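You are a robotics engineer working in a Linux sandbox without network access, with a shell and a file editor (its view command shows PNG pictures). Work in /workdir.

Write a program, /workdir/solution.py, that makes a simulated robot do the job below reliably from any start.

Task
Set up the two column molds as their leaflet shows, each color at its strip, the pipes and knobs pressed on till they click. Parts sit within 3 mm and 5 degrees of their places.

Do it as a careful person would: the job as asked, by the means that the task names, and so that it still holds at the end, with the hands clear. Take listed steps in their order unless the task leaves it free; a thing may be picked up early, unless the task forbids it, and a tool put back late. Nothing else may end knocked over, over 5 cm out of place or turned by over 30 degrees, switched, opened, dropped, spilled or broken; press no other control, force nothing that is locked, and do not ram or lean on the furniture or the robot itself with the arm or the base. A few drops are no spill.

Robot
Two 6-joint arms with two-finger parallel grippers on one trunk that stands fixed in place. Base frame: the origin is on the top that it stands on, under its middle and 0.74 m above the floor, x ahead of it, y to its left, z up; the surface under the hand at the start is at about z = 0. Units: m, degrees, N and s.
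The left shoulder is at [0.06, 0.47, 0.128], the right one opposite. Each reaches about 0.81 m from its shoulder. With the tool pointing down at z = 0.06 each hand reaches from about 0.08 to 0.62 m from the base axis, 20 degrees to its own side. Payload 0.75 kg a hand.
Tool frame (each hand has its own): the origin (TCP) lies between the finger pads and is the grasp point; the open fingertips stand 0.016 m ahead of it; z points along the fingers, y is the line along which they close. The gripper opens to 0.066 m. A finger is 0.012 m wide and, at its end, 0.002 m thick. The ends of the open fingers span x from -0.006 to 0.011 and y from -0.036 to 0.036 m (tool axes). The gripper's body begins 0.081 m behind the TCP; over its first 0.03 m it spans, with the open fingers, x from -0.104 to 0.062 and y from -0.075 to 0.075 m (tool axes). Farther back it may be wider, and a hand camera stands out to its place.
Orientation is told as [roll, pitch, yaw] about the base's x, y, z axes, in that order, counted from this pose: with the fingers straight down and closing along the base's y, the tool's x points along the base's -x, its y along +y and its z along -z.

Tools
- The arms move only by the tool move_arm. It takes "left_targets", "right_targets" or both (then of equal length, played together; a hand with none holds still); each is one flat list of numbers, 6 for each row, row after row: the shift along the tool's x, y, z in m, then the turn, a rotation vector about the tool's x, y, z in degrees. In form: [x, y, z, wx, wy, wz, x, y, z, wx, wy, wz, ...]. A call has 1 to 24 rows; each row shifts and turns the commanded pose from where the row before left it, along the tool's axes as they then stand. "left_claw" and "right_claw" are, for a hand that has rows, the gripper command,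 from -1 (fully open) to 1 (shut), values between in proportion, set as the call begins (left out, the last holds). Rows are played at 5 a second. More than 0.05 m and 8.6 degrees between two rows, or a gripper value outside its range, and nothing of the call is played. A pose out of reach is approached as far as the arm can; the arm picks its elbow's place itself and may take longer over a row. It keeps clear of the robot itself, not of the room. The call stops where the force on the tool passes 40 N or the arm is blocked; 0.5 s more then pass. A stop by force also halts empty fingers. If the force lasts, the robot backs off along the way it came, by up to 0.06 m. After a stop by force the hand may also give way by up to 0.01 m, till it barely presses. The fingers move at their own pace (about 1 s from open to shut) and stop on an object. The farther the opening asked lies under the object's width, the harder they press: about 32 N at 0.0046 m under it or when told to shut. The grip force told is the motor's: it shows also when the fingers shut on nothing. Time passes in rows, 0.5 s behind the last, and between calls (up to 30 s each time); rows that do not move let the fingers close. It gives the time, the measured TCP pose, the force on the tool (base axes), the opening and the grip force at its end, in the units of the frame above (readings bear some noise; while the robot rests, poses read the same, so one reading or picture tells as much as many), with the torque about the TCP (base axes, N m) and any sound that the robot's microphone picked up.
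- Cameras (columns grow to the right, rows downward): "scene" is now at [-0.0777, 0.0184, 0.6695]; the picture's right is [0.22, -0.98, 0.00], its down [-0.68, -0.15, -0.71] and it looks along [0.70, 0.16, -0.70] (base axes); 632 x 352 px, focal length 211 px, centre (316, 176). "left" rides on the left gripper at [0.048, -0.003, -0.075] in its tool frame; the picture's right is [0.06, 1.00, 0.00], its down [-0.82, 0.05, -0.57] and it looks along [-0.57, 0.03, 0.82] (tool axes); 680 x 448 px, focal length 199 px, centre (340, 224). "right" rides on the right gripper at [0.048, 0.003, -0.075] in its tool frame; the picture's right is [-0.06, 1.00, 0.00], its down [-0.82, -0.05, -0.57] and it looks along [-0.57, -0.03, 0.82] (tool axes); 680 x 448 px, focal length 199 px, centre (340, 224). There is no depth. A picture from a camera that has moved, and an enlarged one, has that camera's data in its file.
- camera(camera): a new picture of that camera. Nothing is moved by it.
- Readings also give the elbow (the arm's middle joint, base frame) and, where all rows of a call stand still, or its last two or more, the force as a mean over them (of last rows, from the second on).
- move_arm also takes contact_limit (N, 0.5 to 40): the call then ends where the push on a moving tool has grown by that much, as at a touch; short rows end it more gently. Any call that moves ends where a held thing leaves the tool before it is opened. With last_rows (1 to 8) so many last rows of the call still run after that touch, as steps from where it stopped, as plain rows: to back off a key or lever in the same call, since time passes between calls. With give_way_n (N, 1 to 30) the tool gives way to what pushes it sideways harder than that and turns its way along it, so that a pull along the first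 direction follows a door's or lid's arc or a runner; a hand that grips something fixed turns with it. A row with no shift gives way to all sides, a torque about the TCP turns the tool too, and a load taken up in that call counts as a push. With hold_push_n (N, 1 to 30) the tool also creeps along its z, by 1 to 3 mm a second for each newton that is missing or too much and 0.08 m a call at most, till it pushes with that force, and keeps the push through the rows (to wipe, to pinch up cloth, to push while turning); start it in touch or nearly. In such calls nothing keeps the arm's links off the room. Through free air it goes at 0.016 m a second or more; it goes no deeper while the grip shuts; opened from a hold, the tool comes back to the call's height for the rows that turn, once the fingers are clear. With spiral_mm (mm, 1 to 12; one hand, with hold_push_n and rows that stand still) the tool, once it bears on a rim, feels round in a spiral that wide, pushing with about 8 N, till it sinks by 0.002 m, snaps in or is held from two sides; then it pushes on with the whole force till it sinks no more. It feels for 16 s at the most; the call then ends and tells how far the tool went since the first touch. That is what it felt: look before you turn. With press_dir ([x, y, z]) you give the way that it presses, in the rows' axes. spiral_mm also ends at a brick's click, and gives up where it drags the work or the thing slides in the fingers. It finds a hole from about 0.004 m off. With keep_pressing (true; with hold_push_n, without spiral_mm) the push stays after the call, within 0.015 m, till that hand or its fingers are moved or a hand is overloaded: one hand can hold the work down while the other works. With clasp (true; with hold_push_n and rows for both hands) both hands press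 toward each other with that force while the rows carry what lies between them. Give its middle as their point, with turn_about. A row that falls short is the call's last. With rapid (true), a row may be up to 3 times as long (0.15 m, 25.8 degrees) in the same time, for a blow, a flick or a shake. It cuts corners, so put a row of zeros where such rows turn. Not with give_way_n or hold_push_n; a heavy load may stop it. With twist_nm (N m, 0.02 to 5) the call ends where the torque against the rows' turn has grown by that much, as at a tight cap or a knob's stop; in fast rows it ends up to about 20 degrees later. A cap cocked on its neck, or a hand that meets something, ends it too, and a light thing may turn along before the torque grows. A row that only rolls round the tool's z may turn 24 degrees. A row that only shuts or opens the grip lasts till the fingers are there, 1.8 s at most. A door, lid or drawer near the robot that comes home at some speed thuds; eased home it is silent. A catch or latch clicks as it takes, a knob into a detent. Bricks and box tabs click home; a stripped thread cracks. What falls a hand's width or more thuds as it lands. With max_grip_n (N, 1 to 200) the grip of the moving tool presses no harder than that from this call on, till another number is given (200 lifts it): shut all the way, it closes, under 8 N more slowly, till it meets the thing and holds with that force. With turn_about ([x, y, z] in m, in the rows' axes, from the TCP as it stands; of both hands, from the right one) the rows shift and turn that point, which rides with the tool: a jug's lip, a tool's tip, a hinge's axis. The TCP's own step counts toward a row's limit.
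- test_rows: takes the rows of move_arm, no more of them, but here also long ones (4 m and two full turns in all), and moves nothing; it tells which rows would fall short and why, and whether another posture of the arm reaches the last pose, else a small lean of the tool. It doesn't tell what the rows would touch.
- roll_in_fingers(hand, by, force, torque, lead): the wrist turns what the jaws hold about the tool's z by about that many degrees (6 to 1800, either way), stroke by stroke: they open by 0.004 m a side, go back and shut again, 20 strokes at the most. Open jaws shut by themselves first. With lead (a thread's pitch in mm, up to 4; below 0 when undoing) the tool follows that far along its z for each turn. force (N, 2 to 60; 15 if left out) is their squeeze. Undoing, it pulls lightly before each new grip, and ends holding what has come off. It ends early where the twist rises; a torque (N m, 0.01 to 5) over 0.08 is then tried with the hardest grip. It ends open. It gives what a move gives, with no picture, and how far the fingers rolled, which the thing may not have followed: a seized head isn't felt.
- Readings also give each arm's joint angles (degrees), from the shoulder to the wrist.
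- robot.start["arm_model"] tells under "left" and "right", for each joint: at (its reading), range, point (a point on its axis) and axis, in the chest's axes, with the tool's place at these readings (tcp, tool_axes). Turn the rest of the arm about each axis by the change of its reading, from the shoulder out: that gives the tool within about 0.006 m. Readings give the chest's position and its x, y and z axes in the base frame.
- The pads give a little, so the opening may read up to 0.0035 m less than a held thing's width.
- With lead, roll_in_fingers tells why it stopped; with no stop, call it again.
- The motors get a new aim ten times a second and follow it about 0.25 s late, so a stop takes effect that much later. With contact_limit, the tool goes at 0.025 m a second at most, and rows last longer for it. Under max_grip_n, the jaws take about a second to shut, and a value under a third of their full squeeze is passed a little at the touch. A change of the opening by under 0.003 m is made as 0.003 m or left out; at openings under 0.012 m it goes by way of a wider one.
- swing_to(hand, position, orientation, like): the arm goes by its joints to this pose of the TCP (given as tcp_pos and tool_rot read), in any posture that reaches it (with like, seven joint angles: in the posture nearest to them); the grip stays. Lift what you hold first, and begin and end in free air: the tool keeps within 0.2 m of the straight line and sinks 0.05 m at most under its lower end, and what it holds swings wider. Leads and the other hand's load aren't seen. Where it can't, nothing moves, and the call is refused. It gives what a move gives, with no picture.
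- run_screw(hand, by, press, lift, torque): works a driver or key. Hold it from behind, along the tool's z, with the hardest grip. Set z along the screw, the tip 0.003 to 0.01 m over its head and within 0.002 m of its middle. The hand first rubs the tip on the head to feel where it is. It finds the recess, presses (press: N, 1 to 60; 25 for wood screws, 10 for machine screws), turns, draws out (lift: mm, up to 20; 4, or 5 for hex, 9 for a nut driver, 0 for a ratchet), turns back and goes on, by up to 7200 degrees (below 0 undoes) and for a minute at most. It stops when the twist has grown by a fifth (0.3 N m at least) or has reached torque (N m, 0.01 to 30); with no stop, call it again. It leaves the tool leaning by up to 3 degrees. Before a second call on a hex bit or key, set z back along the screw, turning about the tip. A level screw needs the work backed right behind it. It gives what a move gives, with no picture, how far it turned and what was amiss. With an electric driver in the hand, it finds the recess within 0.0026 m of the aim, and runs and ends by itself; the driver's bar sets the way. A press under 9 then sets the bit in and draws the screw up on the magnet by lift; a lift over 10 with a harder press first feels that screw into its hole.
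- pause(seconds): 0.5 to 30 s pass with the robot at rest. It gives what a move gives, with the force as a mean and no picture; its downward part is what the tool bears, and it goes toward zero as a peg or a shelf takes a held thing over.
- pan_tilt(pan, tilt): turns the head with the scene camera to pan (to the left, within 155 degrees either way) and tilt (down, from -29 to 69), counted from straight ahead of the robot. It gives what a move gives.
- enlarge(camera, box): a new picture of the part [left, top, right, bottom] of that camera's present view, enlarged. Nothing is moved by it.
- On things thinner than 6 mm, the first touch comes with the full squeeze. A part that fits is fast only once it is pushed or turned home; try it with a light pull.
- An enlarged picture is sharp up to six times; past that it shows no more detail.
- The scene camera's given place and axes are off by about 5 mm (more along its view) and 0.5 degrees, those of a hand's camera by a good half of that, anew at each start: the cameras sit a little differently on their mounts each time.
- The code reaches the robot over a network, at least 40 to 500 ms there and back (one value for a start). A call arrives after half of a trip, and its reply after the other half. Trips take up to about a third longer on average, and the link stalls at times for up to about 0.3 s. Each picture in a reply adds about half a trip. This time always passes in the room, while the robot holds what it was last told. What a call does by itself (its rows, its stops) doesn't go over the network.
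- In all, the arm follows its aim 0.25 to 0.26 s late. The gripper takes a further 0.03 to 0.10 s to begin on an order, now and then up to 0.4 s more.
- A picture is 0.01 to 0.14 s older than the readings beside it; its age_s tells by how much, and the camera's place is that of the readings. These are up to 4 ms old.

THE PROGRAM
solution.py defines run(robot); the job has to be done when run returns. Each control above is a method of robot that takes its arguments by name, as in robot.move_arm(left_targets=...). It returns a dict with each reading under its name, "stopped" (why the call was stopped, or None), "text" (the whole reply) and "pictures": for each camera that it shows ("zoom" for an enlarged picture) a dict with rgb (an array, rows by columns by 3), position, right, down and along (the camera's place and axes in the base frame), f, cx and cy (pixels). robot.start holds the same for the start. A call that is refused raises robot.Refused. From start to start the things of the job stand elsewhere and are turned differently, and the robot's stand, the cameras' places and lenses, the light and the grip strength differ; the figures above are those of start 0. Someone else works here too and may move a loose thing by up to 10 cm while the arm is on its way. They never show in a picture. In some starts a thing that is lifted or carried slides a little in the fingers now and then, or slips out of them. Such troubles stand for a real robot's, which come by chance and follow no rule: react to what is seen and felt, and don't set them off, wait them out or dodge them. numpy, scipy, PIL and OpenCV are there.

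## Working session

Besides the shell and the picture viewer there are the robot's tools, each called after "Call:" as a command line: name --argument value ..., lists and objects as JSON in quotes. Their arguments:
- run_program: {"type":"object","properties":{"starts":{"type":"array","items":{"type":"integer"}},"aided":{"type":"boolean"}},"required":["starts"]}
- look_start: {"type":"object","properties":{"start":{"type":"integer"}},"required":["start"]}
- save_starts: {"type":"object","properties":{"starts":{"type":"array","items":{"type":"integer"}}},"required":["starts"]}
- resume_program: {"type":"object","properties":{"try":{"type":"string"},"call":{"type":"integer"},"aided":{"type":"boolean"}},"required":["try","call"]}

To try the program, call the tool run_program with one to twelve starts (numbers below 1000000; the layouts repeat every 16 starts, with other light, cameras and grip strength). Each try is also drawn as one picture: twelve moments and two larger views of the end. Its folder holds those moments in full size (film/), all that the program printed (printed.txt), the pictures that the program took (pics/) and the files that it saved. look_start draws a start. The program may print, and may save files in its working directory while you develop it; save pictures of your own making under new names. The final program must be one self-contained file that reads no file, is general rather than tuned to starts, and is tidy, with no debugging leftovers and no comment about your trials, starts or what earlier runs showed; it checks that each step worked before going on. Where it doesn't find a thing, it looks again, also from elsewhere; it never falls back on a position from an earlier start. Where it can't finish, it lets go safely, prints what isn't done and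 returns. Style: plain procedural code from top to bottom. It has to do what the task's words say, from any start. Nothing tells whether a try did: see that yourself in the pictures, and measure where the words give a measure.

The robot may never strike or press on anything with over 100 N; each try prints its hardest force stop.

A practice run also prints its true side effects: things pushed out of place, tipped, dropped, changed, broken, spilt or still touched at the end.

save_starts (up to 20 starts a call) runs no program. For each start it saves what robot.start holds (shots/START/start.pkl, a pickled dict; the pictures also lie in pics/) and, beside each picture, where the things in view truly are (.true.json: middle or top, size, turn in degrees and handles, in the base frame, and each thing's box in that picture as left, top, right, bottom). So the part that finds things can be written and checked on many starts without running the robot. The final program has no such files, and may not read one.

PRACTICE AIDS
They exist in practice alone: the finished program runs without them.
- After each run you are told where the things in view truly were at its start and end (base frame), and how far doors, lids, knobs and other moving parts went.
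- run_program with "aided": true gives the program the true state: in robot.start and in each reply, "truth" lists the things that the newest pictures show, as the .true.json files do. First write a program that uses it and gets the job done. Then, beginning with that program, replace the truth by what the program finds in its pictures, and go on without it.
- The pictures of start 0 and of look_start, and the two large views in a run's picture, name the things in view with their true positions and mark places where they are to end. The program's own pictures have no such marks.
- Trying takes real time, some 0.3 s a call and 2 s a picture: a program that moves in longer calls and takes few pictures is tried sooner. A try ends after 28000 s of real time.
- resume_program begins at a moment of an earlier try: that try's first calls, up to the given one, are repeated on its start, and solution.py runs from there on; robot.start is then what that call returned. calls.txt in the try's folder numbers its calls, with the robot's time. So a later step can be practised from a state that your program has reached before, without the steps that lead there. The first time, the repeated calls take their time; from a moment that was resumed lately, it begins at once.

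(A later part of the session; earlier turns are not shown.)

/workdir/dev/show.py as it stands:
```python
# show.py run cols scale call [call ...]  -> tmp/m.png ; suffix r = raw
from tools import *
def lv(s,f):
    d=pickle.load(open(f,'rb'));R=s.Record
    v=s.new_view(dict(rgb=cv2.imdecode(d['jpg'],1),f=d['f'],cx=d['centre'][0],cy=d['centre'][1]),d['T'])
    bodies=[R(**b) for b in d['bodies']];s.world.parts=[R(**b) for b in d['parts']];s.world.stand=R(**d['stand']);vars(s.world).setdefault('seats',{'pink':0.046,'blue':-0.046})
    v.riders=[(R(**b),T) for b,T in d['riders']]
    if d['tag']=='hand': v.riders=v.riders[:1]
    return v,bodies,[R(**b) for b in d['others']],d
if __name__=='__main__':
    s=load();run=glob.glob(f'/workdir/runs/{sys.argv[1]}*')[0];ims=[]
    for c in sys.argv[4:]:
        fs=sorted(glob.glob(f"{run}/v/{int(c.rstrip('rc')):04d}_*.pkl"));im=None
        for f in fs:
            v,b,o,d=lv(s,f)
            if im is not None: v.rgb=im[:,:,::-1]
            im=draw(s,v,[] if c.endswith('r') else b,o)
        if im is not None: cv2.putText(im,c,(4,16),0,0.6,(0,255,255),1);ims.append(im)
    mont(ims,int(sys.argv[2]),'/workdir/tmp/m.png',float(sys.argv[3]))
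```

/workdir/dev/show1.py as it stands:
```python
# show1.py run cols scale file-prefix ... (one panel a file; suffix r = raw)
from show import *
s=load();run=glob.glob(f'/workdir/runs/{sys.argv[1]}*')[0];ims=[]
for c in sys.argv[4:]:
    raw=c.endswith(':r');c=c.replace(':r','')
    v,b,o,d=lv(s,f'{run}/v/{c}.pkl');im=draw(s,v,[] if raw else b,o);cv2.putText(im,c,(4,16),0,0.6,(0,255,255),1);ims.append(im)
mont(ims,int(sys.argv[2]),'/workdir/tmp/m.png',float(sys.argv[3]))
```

Call:
run_program --starts '[137,143,147,142,140,141,144,145]'

```text
start 137: the program ran to its end; ended at 544 s after 400 calls; force stops 0; side effects: none; picture: runs/046_start137/film.png
truly, at the start (base frame, m): pipe end cup middle [0.233, 0.265, 0.012], turned 163.0 degrees; pink flower screen middle [0.202, 0.082, 0.071], turned 5.0 degrees; pipe end cup middle [0.209, -0.029, 0.012], turned 48.0 degrees; blue star screen middle [0.271, -0.124, 0.071], turned -146.0 degrees; wooden guide bar middle [0.417, 0.105, 0.008], turned -70.0 degrees; clear mold pipe middle [0.384, 0.266, 0.025], turned 17.0 degrees; pink pull knob middle [0.235, 0.173, 0.01], turned 92.0 degrees; clear mold pipe middle [0.397, -0.06, 0.025], turned 31.0 degrees; blue pull knob middle [0.115, -0.031, 0.01], turned 178.0 degrees; column mold stand middle [0.315, 0.1, 0.011], turned -90.0 degrees; heart block middle [0.325, -0.2, 0.014], turned -93.0 degrees; letter n block middle [0.255, -0.2, 0.014], turned -94.0 degrees; letter o block middle [0.325, -0.255, 0.014], turned -87.0 degrees; letter p block middle [0.255, -0.255, 0.014], turned -85.0 degrees; column mold leaflet middle [0.579, 0.1, 0.133], turned -90.0 degrees; red clamp nut middle [0.22, -0.35, 0.007], turned 0.0 degrees
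truly, at the end (base frame, m): pipe end cup middle [0.316, 0.145, 0.024], turned 161.0 degrees; pink flower screen middle [0.316, 0.145, 0.089], turned 20.0 degrees; pipe end cup middle [0.315, 0.053, 0.024], turned 76.0 degrees; blue star screen middle [0.314, 0.053, 0.089], turned -147.0 degrees; wooden guide bar middle [0.316, 0.098, 0.121], turned -91.0 degrees; clear mold pipe middle [0.316, 0.145, 0.068], turned 29.0 degrees; pink pull knob middle [0.316, 0.145, 0.158], turned 154.0 degrees; clear mold pipe middle [0.315, 0.053, 0.068], turned -33.0 degrees; blue pull knob middle [0.314, 0.053, 0.158], turned -101.0 degrees; embosser leaflet middle [0.579, -0.39, 0.133], turned -90.0 degrees; embosser bed middle [0.315, -0.39, 0.022], turned -90.0 degrees; clamp frame middle [0.42, -0.39, 0.005], turned -90.0 degrees; red clamp nut middle [0.22, -0.43, 0.007], turned 0.0 degrees; red clamp nut middle [0.22, -0.35, 0.007], turned 0.0 degrees; letter o block middle [0.325, -0.255, 0.014], turned -87.0 degrees; letter p block middle [0.255, -0.255, 0.014], turned -85.0 degrees
Trouble: it can't be set down as it is held
Trouble: it can't be set down as it is held
Both molds are set up.

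start 143: the program ran to its end; ended at 597 s after 395 calls; force stops 0; side effects: none; picture: runs/046_start143/film.png
truly, at the start (base frame, m): pipe end cup middle [0.183, 0.178, 0.012], turned -68.0 degrees; pink flower screen middle [0.453, 0.369, 0.071], turned 54.0 degrees; pipe end cup middle [0.194, 0.087, 0.012], turned -92.0 degrees; blue star screen middle [0.262, 0.066, 0.071], turned -83.0 degrees; wooden guide bar middle [0.25, 0.346, 0.008], turned 157.0 degrees; clear mold pipe middle [0.43, 0.262, 0.025], turned 27.0 degrees; pink pull knob middle [0.291, 0.159, 0.01], turned -93.0 degrees; clear mold pipe middle [0.418, -0.142, 0.025], turned 172.0 degrees; blue pull knob middle [0.229, -0.031, 0.01], turned -176.0 degrees; embosser bed middle [0.365, -0.39, 0.022], turned -90.0 degrees; clamp frame middle [0.47, -0.39, 0.005], turned -90.0 degrees; red clamp nut middle [0.27, -0.43, 0.007], turned 0.0 degrees; red clamp nut middle [0.27, -0.35, 0.007], turned 0.0 degrees; embosser leaflet middle [0.629, -0.39, 0.133], turned -90.0 degrees; letter o block middle [0.375, -0.255, 0.014], turned -87.0 degrees; letter p block middle [0.305, -0.255, 0.014], turned -85.0 degrees
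truly, at the end (base frame, m): pipe end cup middle [0.366, 0.146, 0.024], turned -40.0 degrees; pink flower screen middle [0.366, 0.145, 0.089], turned 24.0 degrees; pipe end cup middle [0.365, 0.054, 0.024], turned 17.0 degrees; blue star screen middle [0.365, 0.053, 0.089], turned -49.0 degrees; wooden guide bar middle [0.366, 0.099, 0.121], turned 89.0 degrees; clear mold pipe middle [0.365, 0.054, 0.068], turned 30.0 degrees; pink pull knob middle [0.366, 0.145, 0.158], turned -65.0 degrees; clear mold pipe middle [0.366, 0.146, 0.068], turned 2.0 degrees; blue pull knob middle [0.365, 0.053, 0.158], turned -172.0 degrees; embosser bed middle [0.365, -0.39, 0.022], turned -90.0 degrees; red clamp nut middle [0.27, -0.43, 0.007], turned 0.0 degrees; embosser leaflet middle [0.629, -0.39, 0.133], turned -90.0 degrees; clamp frame middle [0.47, -0.39, 0.005], turned -90.0 degrees; red clamp nut middle [0.27, -0.35, 0.007], turned 0.0 degrees; letter o block middle [0.375, -0.255, 0.014], turned -87.0 degrees; letter p block middle [0.305, -0.255, 0.014], turned -85.0 degrees
Both molds are set up.

start 147: the program ran to its end; ended at 489 s after 384 calls; force stops 0; side effects: none; picture: runs/046_start147/film.png
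truly, at the start (base frame, m): pipe end cup middle [0.263, 0.26, 0.012], turned 31.0 degrees; pink flower screen middle [0.157, 0.079, 0.071], turned 159.0 degrees; pipe end cup middle [0.316, -0.134, 0.012], turned -166.0 degrees; blue star screen middle [0.472, 0.059, 0.071], turned -143.0 degrees; wooden guide bar middle [0.336, 0.376, 0.008], turned 23.0 degrees; clear mold pipe middle [0.476, 0.278, 0.05], turned -89.0 degrees; pink pull knob middle [0.27, 0.165, 0.01], turned -66.0 degrees; clear mold pipe middle [0.427, -0.105, 0.025], turned 128.0 degrees; blue pull knob middle [0.193, -0.03, 0.01], turned -110.0 degrees; column mold stand middle [0.365, 0.1, 0.011], turned -90.0 degrees; letter n block middle [0.305, -0.2, 0.014], turned -94.0 degrees; heart block middle [0.375, -0.2, 0.014], turned -93.0 degrees; letter p block middle [0.305, -0.255, 0.014], turned -85.0 degrees; letter o block middle [0.375, -0.255, 0.014], turned -87.0 degrees; column mold leaflet middle [0.62, 0.085, 0.133], turned -91.0 degrees; red clamp nut middle [0.27, -0.35, 0.007], turned 0.0 degrees
truly, at the end (base frame, m): pipe end cup middle [0.366, 0.145, 0.024], turned 35.0 degrees; pink flower screen middle [0.366, 0.144, 0.089], turned -171.0 degrees; pipe end cup middle [0.365, 0.054, 0.024], turned 31.0 degrees; blue star screen middle [0.365, 0.054, 0.089], turned -128.0 degrees; wooden guide bar middle [0.365, 0.099, 0.121], turned -91.0 degrees; clear mold pipe middle [0.366, 0.145, 0.068], turned 42.0 degrees; pink pull knob middle [0.366, 0.144, 0.158], turned 35.0 degrees; clear mold pipe middle [0.365, 0.054, 0.068], turned -140.0 degrees; blue pull knob middle [0.365, 0.054, 0.158], turned -75.0 degrees; embosser bed middle [0.365, -0.39, 0.022], turned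 -90.0 degrees; red clamp nut middle [0.27, -0.43, 0.007], turned 0.0 degrees; clamp frame middle [0.47, -0.39, 0.005], turned -90.0 degrees; embosser leaflet middle [0.629, -0.39, 0.133], turned -90.0 degrees; red clamp nut middle [0.27, -0.35, 0.007], turned 0.0 degrees; letter o block middle [0.375, -0.255, 0.014], turned -87.0 degrees; letter p block middle [0.305, -0.255, 0.014], turned -85.0 degrees
Both molds are set up.

start 142: the program ran to its end; ended at 479 s after 366 calls; force stops 0; side effects: none; picture: runs/046_start142/film.png
truly, at the start (base frame, m): pipe end cup middle [0.117, 0.227, 0.012], turned 127.0 degrees; pink flower screen middle [0.273, 0.132, 0.071], turned -112.0 degrees; pipe end cup middle [0.46, -0.132, 0.012], turned -115.0 degrees; blue star screen middle [0.263, 0.012, 0.071], turned 125.0 degrees; wooden guide bar middle [0.446, 0.003, 0.008], turned 99.0 degrees; clear mold pipe middle [0.45, 0.301, 0.025], turned -59.0 degrees; pink pull knob middle [0.154, 0.096, 0.01], turned 51.0 degrees; clear mold pipe middle [0.367, -0.032, 0.025], turned -91.0 degrees; blue pull knob middle [0.215, 0.229, 0.01], turned -8.0 degrees; heart block middle [0.375, -0.15, 0.014], turned -93.0 degrees; letter n block middle [0.305, -0.15, 0.014], turned -94.0 degrees; letter o block middle [0.375, -0.205, 0.014], turned -87.0 degrees; letter p block middle [0.305, -0.205, 0.014], turned -85.0 degrees; column mold stand middle [0.365, 0.15, 0.011], turned -90.0 degrees; column mold leaflet middle [0.623, 0.192, 0.133], turned -91.0 degrees; red clamp nut middle [0.27, -0.3, 0.007], turned 0.0 degrees
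truly, at the end (base frame, m): pipe end cup middle [0.366, 0.195, 0.024], turned 157.0 degrees; pink flower screen middle [0.366, 0.195, 0.089], turned -96.0 degrees; pipe end cup middle [0.366, 0.103, 0.024], turned 54.0 degrees; blue star screen middle [0.366, 0.103, 0.089], turned 147.0 degrees; wooden guide bar middle [0.366, 0.148, 0.121], turned 90.0 degrees; clear mold pipe middle [0.366, 0.195, 0.068], turned 45.0 degrees; pink pull knob middle [0.366, 0.195, 0.158], turned 88.0 degrees; clear mold pipe middle [0.366, 0.103, 0.068], turned -71.0 degrees; blue pull knob middle [0.366, 0.103, 0.158], turned 80.0 degrees; embosser bed middle [0.365, -0.34, 0.022], turned -90.0 degrees; red clamp nut middle [0.27, -0.38, 0.007], turned 0.0 degrees; clamp frame middle [0.47, -0.34, 0.005], turned -90.0 degrees; embosser leaflet middle [0.629, -0.34, 0.133], turned -90.0 degrees; red clamp nut middle [0.27, -0.3, 0.007], turned 0.0 degrees; letter o block middle [0.375, -0.205, 0.014], turned -87.0 degrees; letter p block middle [0.305, -0.205, 0.014], turned -85.0 degrees
Both molds are set up.

start 140: the program ran to its end; ended at 575 s after 458 calls; force stops 0; side effects: none; picture: runs/046_start140/film.png
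truly, at the start (base frame, m): pipe end cup middle [0.098, 0.219, 0.012], turned 127.0 degrees; pink flower screen middle [0.216, 0.313, 0.071], turned 48.0 degrees; pipe end cup middle [0.134, -0.087, 0.012], turned -50.0 degrees; blue star screen middle [0.205, 0.084, 0.071], turned -115.0 degrees; wooden guide bar middle [0.419, 0.075, 0.008], turned 78.0 degrees; clear mold pipe middle [0.407, 0.287, 0.025], turned -114.0 degrees; pink pull knob middle [0.215, 0.142, 0.01], turned -62.0 degrees; clear mold pipe middle [0.358, -0.122, 0.025], turned -34.0 degrees; blue pull knob middle [0.262, -0.056, 0.01], turned 107.0 degrees; column mold stand middle [0.315, 0.1, 0.011], turned -90.0 degrees; heart block middle [0.325, -0.2, 0.014], turned -93.0 degrees; letter n block middle [0.255, -0.2, 0.014], turned -94.0 degrees; column mold leaflet middle [0.579, 0.1, 0.133], turned -90.0 degrees; letter o block middle [0.325, -0.255, 0.014], turned -87.0 degrees; letter p block middle [0.255, -0.255, 0.014], turned -85.0 degrees; red clamp nut middle [0.22, -0.35, 0.007], turned 0.0 degrees
truly, at the end (base frame, m): pipe end cup middle [0.316, 0.145, 0.024], turned 160.0 degrees; pink flower screen middle [0.316, 0.145, 0.089], turned 19.0 degrees; pipe end cup middle [0.315, 0.054, 0.024], turned -22.0 degrees; blue star screen middle [0.316, 0.054, 0.089], turned -101.0 degrees; wooden guide bar middle [0.316, 0.099, 0.121], turned -90.0 degrees; clear mold pipe middle [0.315, 0.054, 0.068], turned -135.0 degrees; pink pull knob middle [0.316, 0.145, 0.158], turned 50.0 degrees; clear mold pipe middle [0.316, 0.145, 0.068], turned 18.0 degrees; blue pull knob middle [0.316, 0.054, 0.158], turned 113.0 degrees; embosser leaflet middle [0.579, -0.39, 0.133],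 turned -90.0 degrees; embosser bed middle [0.315, -0.39, 0.022], turned -90.0 degrees; clamp frame middle [0.42, -0.39, 0.005], turned -90.0 degrees; red clamp nut middle [0.22, -0.43, 0.007], turned 0.0 degrees; red clamp nut middle [0.22, -0.35, 0.007], turned 0.0 degrees; letter o block middle [0.325, -0.255, 0.014], turned -87.0 degrees; letter p block middle [0.255, -0.255, 0.014], turned -85.0 degrees
Trouble: it was not where it had been seen
Trouble: it doesn't go in
Both molds are set up.

start 141: the program ran to its end; ended at 436 s after 351 calls; force stops 0; side effects: none; picture: runs/046_start141/film.png
truly, at the start (base frame, m): pipe end cup middle [0.257, 0.162, 0.012], turned -64.0 degrees; pink flower screen middle [0.379, 0.251, 0.071], turned -53.0 degrees; pipe end cup middle [0.165, 0.017, 0.012], turned -118.0 degrees; blue star screen middle [0.476, 0.187, 0.071], turned -145.0 degrees; wooden guide bar middle [0.325, 0.375, 0.008], turned 170.0 degrees; clear mold pipe middle [0.456, 0.338, 0.025], turned 90.0 degrees; pink pull knob middle [0.148, 0.172, 0.01], turned -39.0 degrees; clear mold pipe middle [0.411, -0.04, 0.025], turned 9.0 degrees; blue pull knob middle [0.28, -0.042, 0.01], turned 88.0 degrees; embosser bed middle [0.365, -0.39, 0.022], turned -90.0 degrees; clamp frame middle [0.47, -0.39, 0.005], turned -90.0 degrees; red clamp nut middle [0.27, -0.43, 0.007], turned 0.0 degrees; red clamp nut middle [0.27, -0.35, 0.007], turned 0.0 degrees; embosser leaflet middle [0.629, -0.39, 0.133], turned -90.0 degrees; letter o block middle [0.375, -0.255, 0.014], turned -87.0 degrees; letter p block middle [0.305, -0.255, 0.014], turned -85.0 degrees
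truly, at the end (base frame, m): pipe end cup middle [0.365, 0.053, 0.024], turned -45.0 degrees; pink flower screen middle [0.366, 0.145, 0.089], turned -66.0 degrees; pipe end cup middle [0.366, 0.145, 0.024], turned -90.0 degrees; blue star screen middle [0.366, 0.052, 0.089], turned -134.0 degrees; wooden guide bar middle [0.367, 0.099, 0.121], turned 89.0 degrees; clear mold pipe middle [0.366, 0.145, 0.068], turned 180.0 degrees; pink pull knob middle [0.366, 0.145, 0.158], turned -13.0 degrees; clear mold pipe middle [0.365, 0.053, 0.068], turned -135.0 degrees; blue pull knob middle [0.366, 0.052, 0.158], turned 97.0 degrees; embosser bed middle [0.365, -0.39, 0.022], turned -90.0 degrees; red clamp nut middle [0.27, -0.43, 0.007], turned 0.0 degrees; embosser leaflet middle [0.629, -0.39, 0.133], turned -90.0 degrees; clamp frame middle [0.47, -0.39, 0.005], turned -90.0 degrees; red clamp nut middle [0.27, -0.35, 0.007], turned 0.0 degrees; letter o block middle [0.375, -0.255, 0.014], turned -87.0 degrees; letter p block middle [0.305, -0.255, 0.014], turned -85.0 degrees
Both molds are set up.

start 144: the program ran to its end; ended at 701 s after 398 calls; force stops 0; side effects: none; picture: runs/046_start144/film.png
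truly, at the start (base frame, m): pipe end cup middle [0.311, 0.25, 0.012], turned 103.0 degrees; pink flower screen middle [0.512, 0.382, 0.071], turned 28.0 degrees; pipe end cup middle [0.229, -0.046, 0.012], turned 151.0 degrees; blue star screen middle [0.243, 0.098, 0.071], turned -139.0 degrees; wooden guide bar middle [0.479, 0.126, 0.008], turned -76.0 degrees; clear mold pipe middle [0.415, 0.265, 0.025], turned -173.0 degrees; pink pull knob middle [0.198, 0.163, 0.01], turned -142.0 degrees; clear mold pipe middle [0.4, -0.091, 0.025], turned -161.0 degrees; blue pull knob middle [0.28, 0.035, 0.01], turned -100.0 degrees; column mold stand middle [0.365, 0.1, 0.011], turned -90.0 degrees; letter n block middle [0.305, -0.2, 0.014], turned -94.0 degrees; heart block middle [0.375, -0.2, 0.014], turned -93.0 degrees; letter p block middle [0.305, -0.255, 0.014], turned -85.0 degrees; letter o block middle [0.375, -0.255, 0.014], turned -87.0 degrees; column mold leaflet middle [0.629, 0.1, 0.133], turned -90.0 degrees; red clamp nut middle [0.27, -0.35, 0.007], turned 0.0 degrees
truly, at the end (base frame, m): pipe end cup middle [0.365, 0.146, 0.024], turned 98.0 degrees; pink flower screen middle [0.366, 0.145, 0.089], turned 0.0 degrees; pipe end cup middle [0.366, 0.054, 0.024], turned -179.0 degrees; blue star screen middle [0.366, 0.054, 0.089], turned -115.0 degrees; wooden guide bar middle [0.366, 0.099, 0.121], turned -90.0 degrees; clear mold pipe middle [0.365, 0.146, 0.068], turned 44.0 degrees; pink pull knob middle [0.366, 0.145, 0.158], turned -125.0 degrees; clear mold pipe middle [0.366, 0.054, 0.068], turned -144.0 degrees; blue pull knob middle [0.366, 0.054, 0.158], turned -142.0 degrees; embosser bed middle [0.365, -0.39, 0.022], turned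 -90.0 degrees; red clamp nut middle [0.27, -0.43, 0.007], turned 0.0 degrees; clamp frame middle [0.47, -0.39, 0.005], turned -90.0 degrees; embosser leaflet middle [0.629, -0.39, 0.133], turned -90.0 degrees; red clamp nut middle [0.27, -0.35, 0.007], turned 0.0 degrees; letter o block middle [0.375, -0.255, 0.014], turned -87.0 degrees; letter p block middle [0.305, -0.255, 0.014], turned -85.0 degrees
Trouble: it was not where it had been seen
Both molds are set up.

start 145: the program ran to its end; ended at 448 s after 364 calls; force stops 0; side effects: none; picture: runs/046_start145/film.png
truly, at the start (base frame, m): pipe end cup middle [0.479, 0.298, 0.012], turned -164.0 degrees; pink flower screen middle [0.375, 0.285, 0.071], turned 75.0 degrees; pipe end cup middle [0.144, -0.029, 0.012], turned 69.0 degrees; blue star screen middle [0.245, -0.068, 0.071], turned -174.0 degrees; wooden guide bar middle [0.413, 0.232, 0.008], turned 179.0 degrees; clear mold pipe middle [0.476, 0.158, 0.025], turned 135.0 degrees; pink pull knob middle [0.264, 0.114, 0.01], turned 93.0 degrees; clear mold pipe middle [0.366, -0.117, 0.025], turned -59.0 degrees; blue pull knob middle [0.269, 0.173, 0.01], turned 60.0 degrees; column mold stand middle [0.365, 0.1, 0.011], turned -90.0 degrees; letter n block middle [0.305, -0.2, 0.014], turned -94.0 degrees; heart block middle [0.375, -0.2, 0.014], turned -93.0 degrees; letter p block middle [0.305, -0.255, 0.014], turned -85.0 degrees; letter o block middle [0.375, -0.255, 0.014], turned -87.0 degrees; column mold leaflet middle [0.629, 0.1, 0.133], turned -90.0 degrees; red clamp nut middle [0.27, -0.35, 0.007], turned 0.0 degrees
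truly, at the end (base frame, m): pipe end cup middle [0.366, 0.145, 0.024], turned 127.0 degrees; pink flower screen middle [0.366, 0.145, 0.089], turned 57.0 degrees; pipe end cup middle [0.366, 0.053, 0.024], turned 91.0 degrees; blue star screen middle [0.366, 0.053, 0.089], turned -134.0 degrees; wooden guide bar middle [0.367, 0.099, 0.121], turned -90.0 degrees; clear mold pipe middle [0.366, 0.053, 0.068], turned 34.0 degrees; pink pull knob middle [0.366, 0.145, 0.158], turned 138.0 degrees; clear mold pipe middle [0.366, 0.145, 0.068], turned 169.0 degrees; blue pull knob middle [0.366, 0.053, 0.158], turned 92.0 degrees; embosser bed middle [0.365, -0.39, 0.022], turned -90.0 degrees; embosser leaflet middle [0.629, -0.39, 0.133], turned -90.0 degrees; clamp frame middle [0.47, -0.39, 0.005], turned -90.0 degrees; red clamp nut middle [0.27, -0.43, 0.007], turned 0.0 degrees; red clamp nut middle [0.27, -0.35, 0.007], turned 0.0 degrees; letter o block middle [0.375, -0.255, 0.014], turned -87.0 degrees; letter p block middle [0.305, -0.255, 0.014], turned -85.0 degrees
Trouble: it was not where it had been seen
Both molds are set up.
```

```bash
cd /workdir; for r in 137 140 144 145; do echo == $r; grep -n -B7 -A3 TROUBLE runs/046_start$r/log.txt | grep -v -E "steer|glide" | cut -d- -f2- | cut -c1-170; done
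```

```text
== 137
199 look screen [-0.031 -0.008 0.205] [-0.153 0.183 -0.117] 1.00 87 1.00
201 gripped 0.006 [-0.034 -0.490 0.112] [-0.7 0.6 0.9]
203 in hand screen [-0.1 -1.6 0.1] [-2.2 0.3 0.9] (0.99 0.99) 85 0.006
256:203 TROUBLE it can't be set down as it is held
205   travel 1 [0.371 0.249 -0.207] [0.5 -0.7 -1.0]
208 follow [-0.000 -0.000 -0.000 0.000 -0.000 -0.000] 0.94
209 in place? cup 0.95 178 [-0.54 0.66 0.05]
210 in place? cup 0.97 180 [0.485 0.306 0.102]
262:210 TROUBLE it can't be set down as it is held
213 follow [-0.000 -0.000 -0.000 0.000 -0.000 -0.000] 0.95
214 in place? cup 0.96 178 [-0.55 0.66 0.04]
215 in place? cup 0.95 180 [0.488 0.303 0.101]
== 140
133 search bar tan [0.423 0.078 0.010] 55.00 0.441 0.630 -1.29
133 search bar tan [0.424 0.077 0.011] 89.99 0.229 0.328 -5.81
133 search bar tan [0.418 0.076 0.011] 90.00 0.329 0.444 -2.59
133 search bar tan [0.427 0.078 0.008] 179.99 0.72 0.72 6.93
133 plan pipe pink left 60.00 0.99 True
135   travel 1 [-0.221 0.082 -0.092] [0.1 -1.1 1.4]
136 look pipe [-0.0 -0.0 2.2] [0.9 -17.8 -1.3] 0.160 194 1.00
177:136 TROUBLE it was not where it had been seen
138   travel 1 [-0.166 -0.061 -0.054] [0.6 1.5 -1.6]
141 follow [0.000 0.000 0.000 0.000 -0.000 -0.000] 0.97
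-
231 in hand pipe [0.004 -0.165 0.013] [-0.207 -0.020 -0.141] (1.01 0.88) 95 0.049
236 no entry pipe 9 [-2.2 0.0 -2.7] [-4.7 4.8 12.3]
300:237 TROUBLE it doesn't go in
239   travel 2 [0.095 0.433 -0.127] [0.49 -0.50 -0.87]
242 follow [0.000 0.000 0.000 0.000 -0.000 0.000] 0.97
== 144
119 sight [-0.126 0.121 -0.027] [-0.084 0.156 0.096] ((stand 493 0.99) (cup 167 0.98) (cup 223 1.00))
119 calibrated right 5 [-0.3 -0.2 0.1 -1.0 -0.1 -1.7 0.1 -0.1 -0.0] [1.2 5.5 -3.1] [-0.173 0.006 0.003] [0.165 -0.164 0.270] 0.443
121   travel 1 [-0.110 0.106 -0.192] [0.050 -0.477 -0.053]
122 sight [0.078 0.231 -0.111] [0.053 -0.573 0.171] ((stand 365 0.93) (cup 128 0.98) (cup 160 0.99))
122 calibrated right 6 [-0.3 -0.1 0.1 -1.0 -0.1 -1.7 0.2 -0.1 -0.0] [1.1 5.6 -2.9] [-0.167 0.022 0.011] [0.179 -0.219 0.305] 0.458
124   travel 1 [0.107 -0.217 0.319] [0.3 -0.2 2.2]
125 look pipe [-0.0 0.0 -2.9] [13.3 5.1 -1.3] 0.171 193 1.00
157:125 TROUBLE it was not where it had been seen
127   travel 1 [-0.049 0.104 -0.336] [0.9 -0.7 -1.3]
130 follow [0.000 0.000 -0.000 0.000 -0.000 -0.000] 0.99
== 145
313   travel 1 [-0.131 0.180 -0.034] [-3.1 -0.3 -1.8]
316 follow [-0.000 -0.000 0.000 0.000 -0.000 -0.000] 0.96
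317 in place? cup 0.93 136 [0.67 -0.62 0.09]
318 in place? cup 0.88 131 [0.78 -0.56 0.09]
318 plan knob pink left 0.00 0.296 True
320   travel 2 [-0.053 -0.066 -0.134] [-0.7 -3.0 1.0]
321 look knob [0.001 0.001 0.000] [11.7 0.2 0.0] 0.016 62 1.00
388:321 TROUBLE it was not where it had been seen
323   travel 2 [-0.206 0.312 0.068] [-2.2 1.8 -3.4]
326 follow [-0.000 -0.000 -0.000 0.000 -0.000 -0.000] 0.96
```

```bash
cd /workdir; sed -n '/^1[4-9][0-9] /p;/^2[0-9][0-9] /p' runs/046_start140/log.txt | grep -v -E "glide|search|calibrated|sight|steer|place\?|follow" | cut -c1-130 | head -75; echo; sed -n '/^19[0-9] /p;/^2[0-4][0-9] /p' runs/046_start137/log.txt | grep -E "plan|in hand|placed|TROUBLE" | cut -c1-130
```

```text
144 plan pipe pink left 37.50 4.40 True
147   travel 2 [-0.188 -0.415 -0.289] [-1.2 -0.2 4.0]
148 look pipe [0.021 0.027 -0.146] [-1.1 -0.5 0.3] 0.97 112 1.00
150 look pipe [0.010 0.013 0.429] [0.7 0.9 0.1] 0.89 167 1.00
154 look pipe [0.003 0.004 0.365] [0.063 0.472 0.011] 0.90 96 1.00
156 gripped 0.049 [0.106 -0.595 -0.278] [-2.3 -1.3 -1.4]
158 in hand pipe [-0.1 7.8 -0.2] [8.6 0.2 6.8] (0.90 0.95) 94 0.049
159   travel 3 [-0.398 -0.086 -0.135] [-1.3 -2.5 1.9]
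159 ==== STEP (in pipepink) clock 219.90 real 192
160 in hand pipe [0.022 -0.076 0.051] [-0.387 0.252 0.103] (1.03 0.89) 94 0.049
162 in hand pipe [-0.019 -0.145 -0.044] [-0.198 0.060 -0.106] (1.02 0.94) 94 0.049
167 no entry pipe 0 [0.9 -0.5 -1.9] [-4.2 3.7 10.5]
169 in hand pipe [-0.046 -0.111 -0.109] [-0.136 0.145 -0.128] (1.00 0.91) 94 0.049
171 in hand pipe [-0.022 -0.166 -0.051] [-0.228 0.087 -0.074] (1.02 0.94) 94 0.049
174 no entry pipe 1 [0.1 -0.4 -2.1] [-4.3 5.1 8.9]
176 in hand pipe [-0.048 -0.104 -0.114] [-0.134 0.135 -0.074] (1.01 0.94) 94 0.049
178 in hand pipe [-0.046 -0.159 -0.109] [-0.205 0.160 -0.160] (1.01 0.94) 94 0.049
182 no entry pipe 2 [-0.3 -0.2 -1.8] [-3.2 4.3 9.7]
184 in hand pipe [-0.025 -0.102 -0.059] [-0.132 0.094 -0.056] (1.00 0.94) 94 0.049
186 in hand pipe [-0.035 -0.107 -0.084] [-0.152 0.123 -0.053] (1.02 0.94) 94 0.049
189 no entry pipe 3 [0.9 0.7 -1.5] [-0.7 2.1 10.2]
191 in hand pipe [-0.056 -0.262 -0.135] [-0.201 0.119 -0.133] (1.03 0.89) 94 0.049
193 in hand pipe [-0.028 -0.136 -0.068] [-0.179 0.104 -0.133] (1.02 0.91) 94 0.049
196 no entry pipe 4 [0.2 -0.3 -2.4] [-2.4 3.9 10.2]
198 in hand pipe [-0.042 -0.173 -0.104] [-0.142 0.128 -0.039] (1.02 0.93) 94 0.049
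200 in hand pipe [-0.054 -0.101 -0.132] [-0.135 0.182 -0.112] (1.02 0.93) 95 0.049
204 no entry pipe 5 [0.6 -1.0 -1.8] [-4.5 5.3 10.9]
206 in hand pipe [-0.037 -0.068 -0.091] [-0.092 0.126 -0.040] (1.03 0.93) 94 0.049
208 in hand pipe [-0.059 -0.003 -0.148] [0.005 0.210 -0.003] (1.02 0.91) 94 0.049
213 no entry pipe 6 [-0.8 -0.3 -2.3] [-4.3 3.9 7.9]
215 in hand pipe [-0.035 -0.397 -0.084] [-0.170 0.066 0.068] (1.02 0.87) 94 0.049
217 in hand pipe [-0.032 -0.182 -0.078] [-0.233 0.084 -0.132] (1.01 0.88) 95 0.049
220 no entry pipe 7 [-0.6 0.1 -2.0] [-4.3 5.9 10.8]
222 in hand pipe [-0.030 0.134 -0.077] [0.290 0.123 0.052] (1.04 0.88) 95 0.049
224 in hand pipe [-0.036 -0.111 -0.090] [-0.191 0.104 -0.079] (1.01 0.85) 95 0.049
227 no entry pipe 8 [-0.4 -0.5 -1.9] [-3.6 6.3 12.5]
229 in hand pipe [-0.007 -0.168 -0.015] [-0.159 0.004 -0.088] (1.01 0.87) 95 0.049
231 in hand pipe [0.004 -0.165 0.013] [-0.207 -0.020 -0.141] (1.01 0.88) 95 0.049
236 no entry pipe 9 [-2.2 0.0 -2.7] [-4.7 4.8 12.3]
237 TROUBLE it doesn't go in
239   travel 2 [0.095 0.433 -0.127] [0.49 -0.50 -0.87]
245   travel 1 [-0.251 -0.040 -0.184] [-0.89 0.31 -0.39]
245 ==== STEP (in pipepink) clock 316.90 real 286
246 in hand pipe [0.02 -0.65 0.06] [-0.253 -0.136 0.080] (0.99 0.93) 94 0.049
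248 in hand pipe [0.012 -0.351 0.037] [-0.507 -0.034 -0.291] (1.03 0.99) 94 0.049
251 no entry pipe 0 [-1.4 0.3 -2.3] [-4.2 4.1 12.4]
253 in hand pipe [0.08 -0.83 0.22] [-0.494 -0.332 -0.099] (1.01 0.95) 95 0.049
255 in hand pipe [-0.2 -8.6 -0.5] [-10.1 0.6 -9.2] (0.99 1.00) 95 0.049
261 in hand pipe [-0.023 0.198 -0.093] [0.241 0.096 0.203] (1.02 0.94) 95 0.049
261 dip pipe [1.1 -0.8 0.3] [-1.0 2.5 -5.0] [-4.1 3.5 -0.5]
262 entry pipe 1
264 lowered [-1.5 2.7 0.4] [-3.1 2.9 6.6]
265   press 5 [0.8 1.1 0.4] [-1.3 2.2 -0.1] [4.0 -0.5 12.8] False
266   press 10 [0.50 0.70 0.47] [-1.0 2.0 -0.6] [4.2 -1.4 16.4] False
267 HEARD heard: snap
267   press 15 [0.591 0.433 0.346] [-0.8 1.6 -1.5] [3.2 -2.1 19.7] True
271 placed pipe pink [0.2 -0.9 -0.0] 0.002 0.97
271 ==== STEP (screen blue) clock 345.20 real 315
272   travel 1 [0.242 0.528 0.123] [0.2 0.3 -3.1]
277 plan screen blue left -7.50 0.093 True
279   travel 1 [0.298 -0.087 0.003] [0.8 1.0 -2.4]
280 look screen [0.009 -0.155 -0.005] [0.351 -0.393 0.028] 1.00 102 1.00
282 look screen [0.018 0.001 0.107] [0.235 0.245 0.240] 0.99 92 1.00
285 look screen [-0.036 -0.010 -0.221] [0.065 -0.266 -0.277] 1.00 85 1.00
287 gripped 0.006 [-0.092 -0.444 -0.025] [-1.2 0.1 0.7]
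289 in hand screen [-0.010 -0.123 0.005] [-0.86 0.21 0.31] (1.04 0.99) 78 0.006
290   travel 2 [0.003 -0.084 0.138] [1.4 0.7 0.3]
290 ==== STEP (in screenblue) clock 367.40 real 330
291 in hand screen [-0.023 -0.063 0.011] [0.153 -0.033 -0.354] (1.01 0.96) 78 0.006
293 in hand screen [0.019 -0.061 -0.009] [0.141 -0.042 -0.340] (1.02 0.96) 78 0.006
298 in hand screen [0.009 -0.267 -0.004] [-0.350 -0.010 -0.411] (0.99 0.92) 79 0.006
298 dip screen [1.4 1.0 0.0] [-0.2 0.2 -6.2] [-2.7 5.5 -3.3]

191 plan screen blue right -22.50 2.36 True
203 in hand screen [-0.1 -1.6 0.1] [-2.2 0.3 0.9] (0.99 0.99) 85 0.006
203 TROUBLE it can't be set down as it is held
210 TROUBLE it can't be set down as it is held
217 in hand screen [0.1 1.1 -0.2] [0.137 -0.339 0.408] (1.04 0.99) 80 0.006
229 plan screen blue right -22.50 2.41 True
241 in hand screen [-0.227 0.408 0.378] [1.3 0.8 0.0] (1.04 0.99) 83 0.006
243 in hand screen [-0.174 -0.416 0.282] [-0.0 0.5 -0.9] (1.04 0.99) 85 0.006
245 in hand screen [-0.021 -0.169 0.033] [-0.077 0.061 -0.181] (1.05 1.00) 81 0.006
```

```bash
cd /workdir/dev; python show1.py 046_start140 3 0.7 0158_hand 0158_hand:r 0231_hand 0255_hand 0255_hand:r 0154_look
```

```text
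(no output)
```

View /workdir/tmp/m.png

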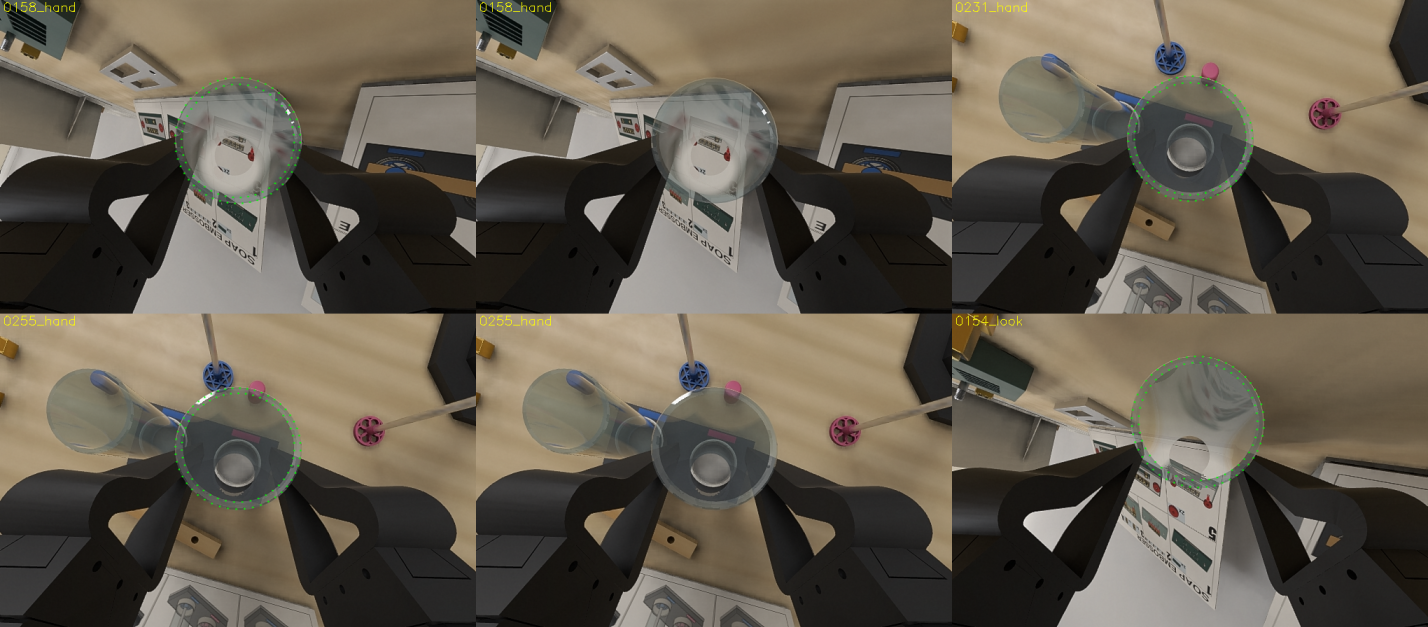

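```bash
cd /workdir; sed -n '/^def fit(/,/^def [a-z_]*view_onto/p;/^def edge_scores/,/^$/p;/^def nearest_edges/,/^def /p' src/p3_edges.py | head -130
```

```text
def nearest_edges(view, pixels, normals, sigma):
    """How far along each normal the likeliest edge of the picture lies, and how clear it is."""
    blur, reach = 0.7 if sigma < 3 else 1.2, int(2.5 * sigma + 2)
    offsets = np.arange(-reach, reach + 0.1, 0.5)
    grid = (pixels[:, None] + offsets[:, None] * normals[:, None] - 0.5).astype(np.float32)
    tones = cv2.remap(blurred(view, blur), grid, None, cv2.INTER_LINEAR, borderMode=cv2.BORDER_REPLICATE)
    slope = length((tones[:, 2:] - tones[:, :-2]) * [1, 1.3, 1.3]) * (blur + 0.7) * 2.5
    before, at, after = slope[:, :-2], slope[:, 1:-1], slope[:, 2:]
    score = ((at >= after) & (at > before)) * at / (at + 0.25) * np.exp(-0.5 * (offsets[2:-2] / sigma) ** 2)
    best, found = (np.arange(len(score)), score.argmax(1)), score.max(1) > 0
    fine = 0.25 * (before - after)[best] / np.minimum((before - 2 * at + after)[best], -1e-9)
    return (offsets[2:-2][best[1]] + fine) * found, np.clip((at[best] - 0.04) / 0.15, 0, 1) * found


def loose(thing, turn, shift, axes=np.eye(3)):
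def fit(views, bodies, free, others=(), sigmas=(4, 2.5, 1.5, 1, 1)):
    """Moves the free things until the bodies' edges lie on those of the pictures.

    Each body is told how many of its edge points showed and what share of them found an edge.
    Returns the information matrix of the free things' twists.
    """
    slots = {id(entry.thing): slice(6 * i, 6 * i + 6) for i, entry in enumerate(free)}
    for sigma in sigmas:
        matches = []
        for view in views:
            for body in bodies:
                points, pixels, normals = visible_edges(view, body, [*bodies, *others])
                if len(points) >= 5:
                    offsets, clarity = nearest_edges(view, pixels, normals, sigma)
                    matches.append(Record(view=view, body=body, points=points, normals=normals, clarity=clarity,
                                          pixels=pixels + offsets[:, None] * normals))
        for tolerance in sigma * np.array([1, 0.6, 0.4]):
            A, b = np.zeros((6 * len(free), 6 * len(free))), np.zeros(6 * len(free))
            for entry in free:
                slot = slots[id(entry.thing)]
                A[slot, slot] += entry.weight
                b[slot] -= entry.weight @ twist_between(entry.start, entry.thing.T)
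            for match in matches:
                view, points = match.view, carry(match.body.T, match.points)
                match.misses = ((match.pixels - project(view, points)) * match.normals).sum(1)
                seen = carry(inverse(view.T), points)
                match.near = np.abs(match.misses) < np.clip(0.0006 * view.f / seen[:, 2], 1, 2)
                gain = np.c_[match.normals, -(match.normals * seen[:, :2]).sum(1) / seen[:, 2]]
                gain = gain * (view.f / seen[:, 2:]) @ view.T[:3, :3].T
                J = np.zeros((len(points), len(b)))
                for thing, sign in ((match.body, 1), (view, -1)):
                    if id(thing) in slots:
                        J[:, slots[id(thing)]] = sign * np.c_[np.cross(points - thing.T[:3, 3], gain), gain]
                weights = match.clarity / (1 + (match.misses / tolerance) ** 2) / sigma**2
                A += J.T @ (J * weights[:, None])
                b += J.T @ (weights * match.misses)
            step = np.linalg.solve(A, b)
            for entry in free:
                entry.thing.T = nudged(entry.thing.T, step[slots[id(entry.thing)]])
    for body in bodies:
        hits = [match.near & (match.clarity > 0.15) for match in matches if match.body is body]
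        body.shown = sum(map(len, hits))
        body.support = np.concatenate(hits).mean() if hits else 0.0
    return A


def gradient_moments(view):
    if not hasattr(view, "moments"):
        dx, dy = (cv2.Sobel(blurred(view, 1.0), -1, *order) / 8 for order in ((1, 0), (0, 1)))
        view.moments = [moment.sum(2) for moment in (dx * dx, dx * dy, dy * dy)]
    return view.moments


def edge_likeness(xx, xy, yy, a, b):
    """From 0 to 1, how much these gradient moments look like an edge with the normal (a, b)."""
    return (a * a * xx + 2 * a * b * xy + b * b * yy) ** 2 / ((xx + yy + 0.0002) * (xx + yy + 1e-6))


def edge_scores(view, body, poses, others=()):
def edge_scores(view, body, poses, others=()):
    """For each of many poses near the body's own, about how many of its edge points would lie on an edge."""
    """For each of many poses near the body's own, about how many of its edge points would lie on an edge."""
    points, _, normals = visible_edges(view, body, [body, *others])
    points, _, normals = visible_edges(view, body, [body, *others])
    moments = sample(view, np.dstack(gradient_moments(view)), carry(poses, points))
    moments = sample(view, np.dstack(gradient_moments(view)), carry(poses, points))
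    return edge_likeness(*np.moveaxis(moments, -1, 0), *normals.T).sum(-1)
    return edge_likeness(*np.moveaxis(moments, -1, 0), *normals.T).sum(-1)



def best_shift(view, bodies, reach, others=()):
    """The shift in pixels that best lays the bodies' edges on the picture's, and how well it does."""
    moments = [np.pad(moment, reach) for moment in gradient_moments(view)]
    total, count = np.zeros((2 * reach + 1, 2 * reach + 1), np.float32), 20
    for body in bodies:
        _, pixels, normals = visible_edges(view, body, [*bodies, *others])
        count += len(pixels)
        for (u, v), normal in zip(pixels.astype(int), normals):
            total += edge_likeness(*(moment[v:v + len(total), u:u + len(total)] for moment in moments), *normal)
    _, best, _, place = cv2.minMaxLoc(cv2.GaussianBlur(total, (0, 0), 1))
    return (np.array(place) - reach) * (best > 0), best / count


def turn_view_onto(view, bodies, turn, shift, others):
```

```bash
cd /workdir; sed -n '1,185p' src/p3_edges.py
```

```text
# ---------------------------------------------------------------- shapes


def new_body(kind, T, colour=None, opening=0.0):
    """A thing at the pose T, which is None while that is unknown.

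    A part is delivered once it has been carried over its place, and placed once it is known to sit there.
    """
    return Record(kind=kind, T=T, colour=colour, opening=opening,
                  delivered=False, placed=False, fell=False, doubtful=False, refuted=[])


def line(start, end, step):
    """Points along a straight edge, each followed by the edge's direction."""
    start, end = np.array(start, float), np.array(end, float)
    count = int(np.clip(length(end - start) / step, 2, 100))
    shares = (np.arange(count) + 0.5) / count
    return np.c_[start + np.outer(shares, end - start), np.tile(unit(end - start), (count, 1))]


def ring(radius, z, step, y=0.0):
    a = np.linspace(0, 2 * np.pi, int(np.clip(2 * np.pi * radius / step, 16, 160)), endpoint=False)
    return np.c_[radius * np.cos(a), y + radius * np.sin(a), z + 0 * a, -np.sin(a), np.cos(a), 0 * a]


def rectangle(half_width, half_length, z, step, x=0.0, y=0.0):
    corners = [(x + a * half_width, y + b * half_length, z) for a, b in ((-1, -1), (1, -1), (1, 1), (-1, 1))]
    return np.vstack([line(corners[i - 1], corners[i], step) for i in range(4)])


def flanks(radius, z0, z1, eye, step):
    """The two sides of a cylinder as seen from eye."""
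    distance = length(eye[:2])
    if distance < 1.05 * radius:
        return np.zeros((0, 6))
    angles = np.arctan2(eye[1], eye[0]) + np.array([1, -1]) * np.arccos(radius / distance)
    return np.vstack([line([x, y, z0], [x, y, z1], step) for x, y in radius * np.c_[np.cos(angles), np.sin(angles)]])


def rounded_end(radius, top, rounding, eye, step):
    """The outline of a cylinder's rounded upper edge as seen from eye."""
    edge = ring(radius - rounding, top - rounding, step)
    outward, sight = unit(edge[:, :3] * [1, 1, 0]), unit(eye - edge[:, :3])
    normal = unit(outward * sight[:, 2:] - UP * (outward * sight).sum(1, keepdims=True))
    edge[:, :3] += rounding * normal
    return edge[(normal[:, 2] > 0) & (sight[:, 2] > 0)]


def box_corners(low, high):
    return np.array(list(product(*zip(low, high))))


def slab_corners(half_width, half_length, foot, top):
    return box_corners([-half_width, -half_length, foot], [half_width, half_length, top])


def on_both_fingers(points, opening):
    return [(points + [0, opening / 2, 0]) * [1, side, 1] for side in (-1, 1)]


def outline(body, eye, step):
    """The edges of a body that may show from eye, in the body's frame."""
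    if body.kind == "stand":
        edges = [rectangle(STAND_HALF_WIDTH, STAND_HALF_LENGTH, z, step) for z in (STAND_HEIGHT, PLINTH_HEIGHT)]
        for y in (-SEAT_OFFSET, SEAT_OFFSET):
            edges.append(rectangle(STRIP_HALF_WIDTH, STRIP_HALF_LENGTH, STAND_HEIGHT, step, STRIP_X, y))
            if not any(part.placed and world.seats.get(part.seat) == y for part in world.parts):
                edges.append(ring(RECESS_RADIUS, STAND_HEIGHT, step, y))
    elif body.kind == "cup":
        edges = [ring(CUP_RADIUS, CUP_HEIGHT, step), ring(CUP_BORE, CUP_HEIGHT - CUP_CHAMFER, step),
                 ring(CUP_RADIUS, 0, step), flanks(CUP_RADIUS, 0, CUP_HEIGHT, eye, step)]
    elif body.kind == "pipe":
        edges = [flanks(PIPE_RADIUS, 0, PIPE_LENGTH, eye, step)]
        for z, outward in ((0, -1), (PIPE_LENGTH, 1)):
            rim = ring(PIPE_RADIUS, z - outward * PIPE_CHAMFER, step)
            facing = (eye[2] - z) * outward > 0
            edges += [rim, ring(PIPE_BORE, z, step)] if facing else [rim[rim[:, :2] @ eye[:2] > PIPE_RADIUS**2]]
    elif body.kind == "screen":
        bare, rod_step = (PIPE_LENGTH, step) if body.placed else (0.014, 2 * step)
        edges = [flanks(ROD_RADIUS, bare, ROD_LENGTH - ROD_TAPER, eye, rod_step),
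                 ring(ROD_TIP_RADIUS, ROD_LENGTH, step / 2)]
        if not body.placed:
            disc = ring(DISC_RADIUS, 0, step)
            disc[(disc[:, :2] @ eye[:2] < DISC_RADIUS**2) == (eye[2] > 0), 2] = DISC_HEIGHT
            edges.append(disc)
    elif body.kind == "bar":
        edges = [rectangle(BAR_HALF_WIDTH, BAR_HALF_LENGTH, z, step) for z in (LUG_HEIGHT, BAR_HEIGHT)]
        for y in (-SEAT_OFFSET, SEAT_OFFSET):
            edges.append(ring(HOLE_RADIUS, BAR_HEIGHT * (eye[2] > 0), step / 2, y))
            if lean(body.T) > 45 * DEG:
                edges.append(rectangle(LUG_HALF_WIDTH, LUG_HALF_LENGTH, 0, step, y=y))
    elif body.kind == "knob":
        edges = [ring(KNOB_RADIUS, 0, step), ring(ROD_RADIUS, 0, step),
                 flanks(KNOB_RADIUS, 0, KNOB_HEIGHT - KNOB_ROUNDING, eye, step),
                 rounded_end(KNOB_RADIUS, KNOB_HEIGHT, KNOB_ROUNDING, eye, step)]
    else:
        edges = [line(corner[a], corner[a] + share * (corner[b] - corner[a]), step)
                 for corner in on_both_fingers(FINGER, body.opening)
                 for a, b, share in ((0, 1, 1), (0, 4, 0.7), (3, 7, 0.55))]
    return np.vstack(edges)


@lru_cache(maxsize=64)
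def opaque_parts(kind, opening):
    """What of a body blocks the view: convex solids as planes, and tubes as (bore, radius, foot, top)."""
    spare = box_corners([-0.001, 0, 0], [0.001, 0.001, 0.001])
    solids, tubes = {
        "stand": ([slab_corners(STAND_HALF_WIDTH, STAND_HALF_LENGTH, 0, STAND_HEIGHT)], []),
        "cup": ([], [(CUP_BORE, CUP_RADIUS, 0, CUP_HEIGHT - CUP_CHAMFER / 2), (0, CUP_RADIUS, 0, CUP_FLOOR)]),
        "pipe": ([], []),
        "screen": ([], [(0, DISC_RADIUS, 0, DISC_HEIGHT), (0, ROD_RADIUS, 0, ROD_LENGTH - ROD_TAPER)]),
        "bar": ([slab_corners(BAR_HALF_WIDTH, BAR_HALF_LENGTH, LUG_HEIGHT, BAR_HEIGHT)], []),
        "knob": ([], [(0, KNOB_RADIUS, 0, KNOB_HEIGHT - KNOB_ROUNDING)]),
        "fingers": ([*on_both_fingers((FINGER[:, None] + spare).reshape(-1, 3), opening),
                     *on_both_fingers(box_corners(*FINGER_CARRIAGE), opening), box_corners(*FINGER_RAIL)], []),
    }[kind]
    return [np.unique(ConvexHull(corners).equations.round(6), axis=0) for corners in solids], tubes


def cylinder_span(starts, ways, radius):
    """From where to where rays run inside an endless cylinder about z."""
    a, b = (ways[:, :2] ** 2).sum(1) + 1e-12, (starts[:, :2] * ways[:, :2]).sum(1)
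    half = np.sqrt(np.maximum(b * b - a * ((starts[:, :2] ** 2).sum(1) - radius**2), 0))
    return (-b - half) / a, (-b + half) / a


def hidden(points, eye, bodies):
    """Which points lie behind one of the bodies."""
    blocked, skin = np.zeros(len(points), bool), 0.00025
    for body in bodies:
        starts = carry(inverse(body.T), points)
        ways = carry(inverse(body.T), eye) - starts + 1e-9
        solids, tubes = opaque_parts(body.kind, round(body.opening, 4))
        for planes in solids:
            rate = ways @ planes[:, :3].T
            at = -(planes[:, 3] + skin + starts @ planes[:, :3].T) / rate
            blocked |= np.where(rate < 0, at, 0).max(1, initial=0) < np.where(rate > 0, at, 1).min(1, initial=1)
        for bore, radius, foot, top in tubes:
            ends = np.sort([(foot + skin - starts[:, 2]) / ways[:, 2], (top - skin - starts[:, 2]) / ways[:, 2]], 0)
            enter, leave = cylinder_span(starts, ways, radius - skin)
            enter, leave = np.maximum(np.maximum(enter, ends[0]), 0), np.minimum(np.minimum(leave, ends[1]), 1)
            bore_enter, bore_leave = cylinder_span(starts, ways, bore + skin if bore else 0)
            blocked |= (leave > enter) & ~((bore_enter <= enter) & (bore_leave >= leave))
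    return blocked


# ---------------------------------------------------------------- pictures and edge fitting


def camera_pose(picture):
    u, _, vt = np.linalg.svd(np.c_[picture["right"], picture["down"], picture["along"]])
    return pose(picture["position"], u @ vt)


def new_view(picture, T):
    """A picture as lightness, yellowness and redness, with its camera at the pose T."""
    red, green, blue = np.moveaxis(np.log(picture["rgb"].astype(np.float32) + 10), 2, 0)
    tones = np.dstack([(red + green + blue) / 3, (red + green) / 2 - blue, red - green])
    return Record(T=T, f=picture["f"], centre=np.array([picture["cx"], picture["cy"]]), size=np.array(red.shape[::-1]),
                  rgb=picture["rgb"],  #D
                  tones=tones, blurred={}, riders=[])


def project(view, points):
    seen = (np.asarray(points) - view.T[:3, 3]) @ view.T[:3, :3]
    return view.centre + view.f * seen[..., :2] / np.maximum(seen[..., 2:], 1e-4)


def in_frame(view, pixels):
    return np.all((pixels > 2) & (pixels < view.size - 2), -1)


def blurred(view, sigma):
    if sigma not in view.blurred:
        view.blurred[sigma] = cv2.GaussianBlur(view.tones, (0, 0), sigma)
    return view.blurred[sigma]


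def blockers(view, bodies):
    """The bodies together with those that ride with the view's camera."""
    return list(bodies) + [Record(**{**vars(body), "T": view.T @ T}) for body, T in view.riders
                           if not any(body is other for other in bodies)]
```

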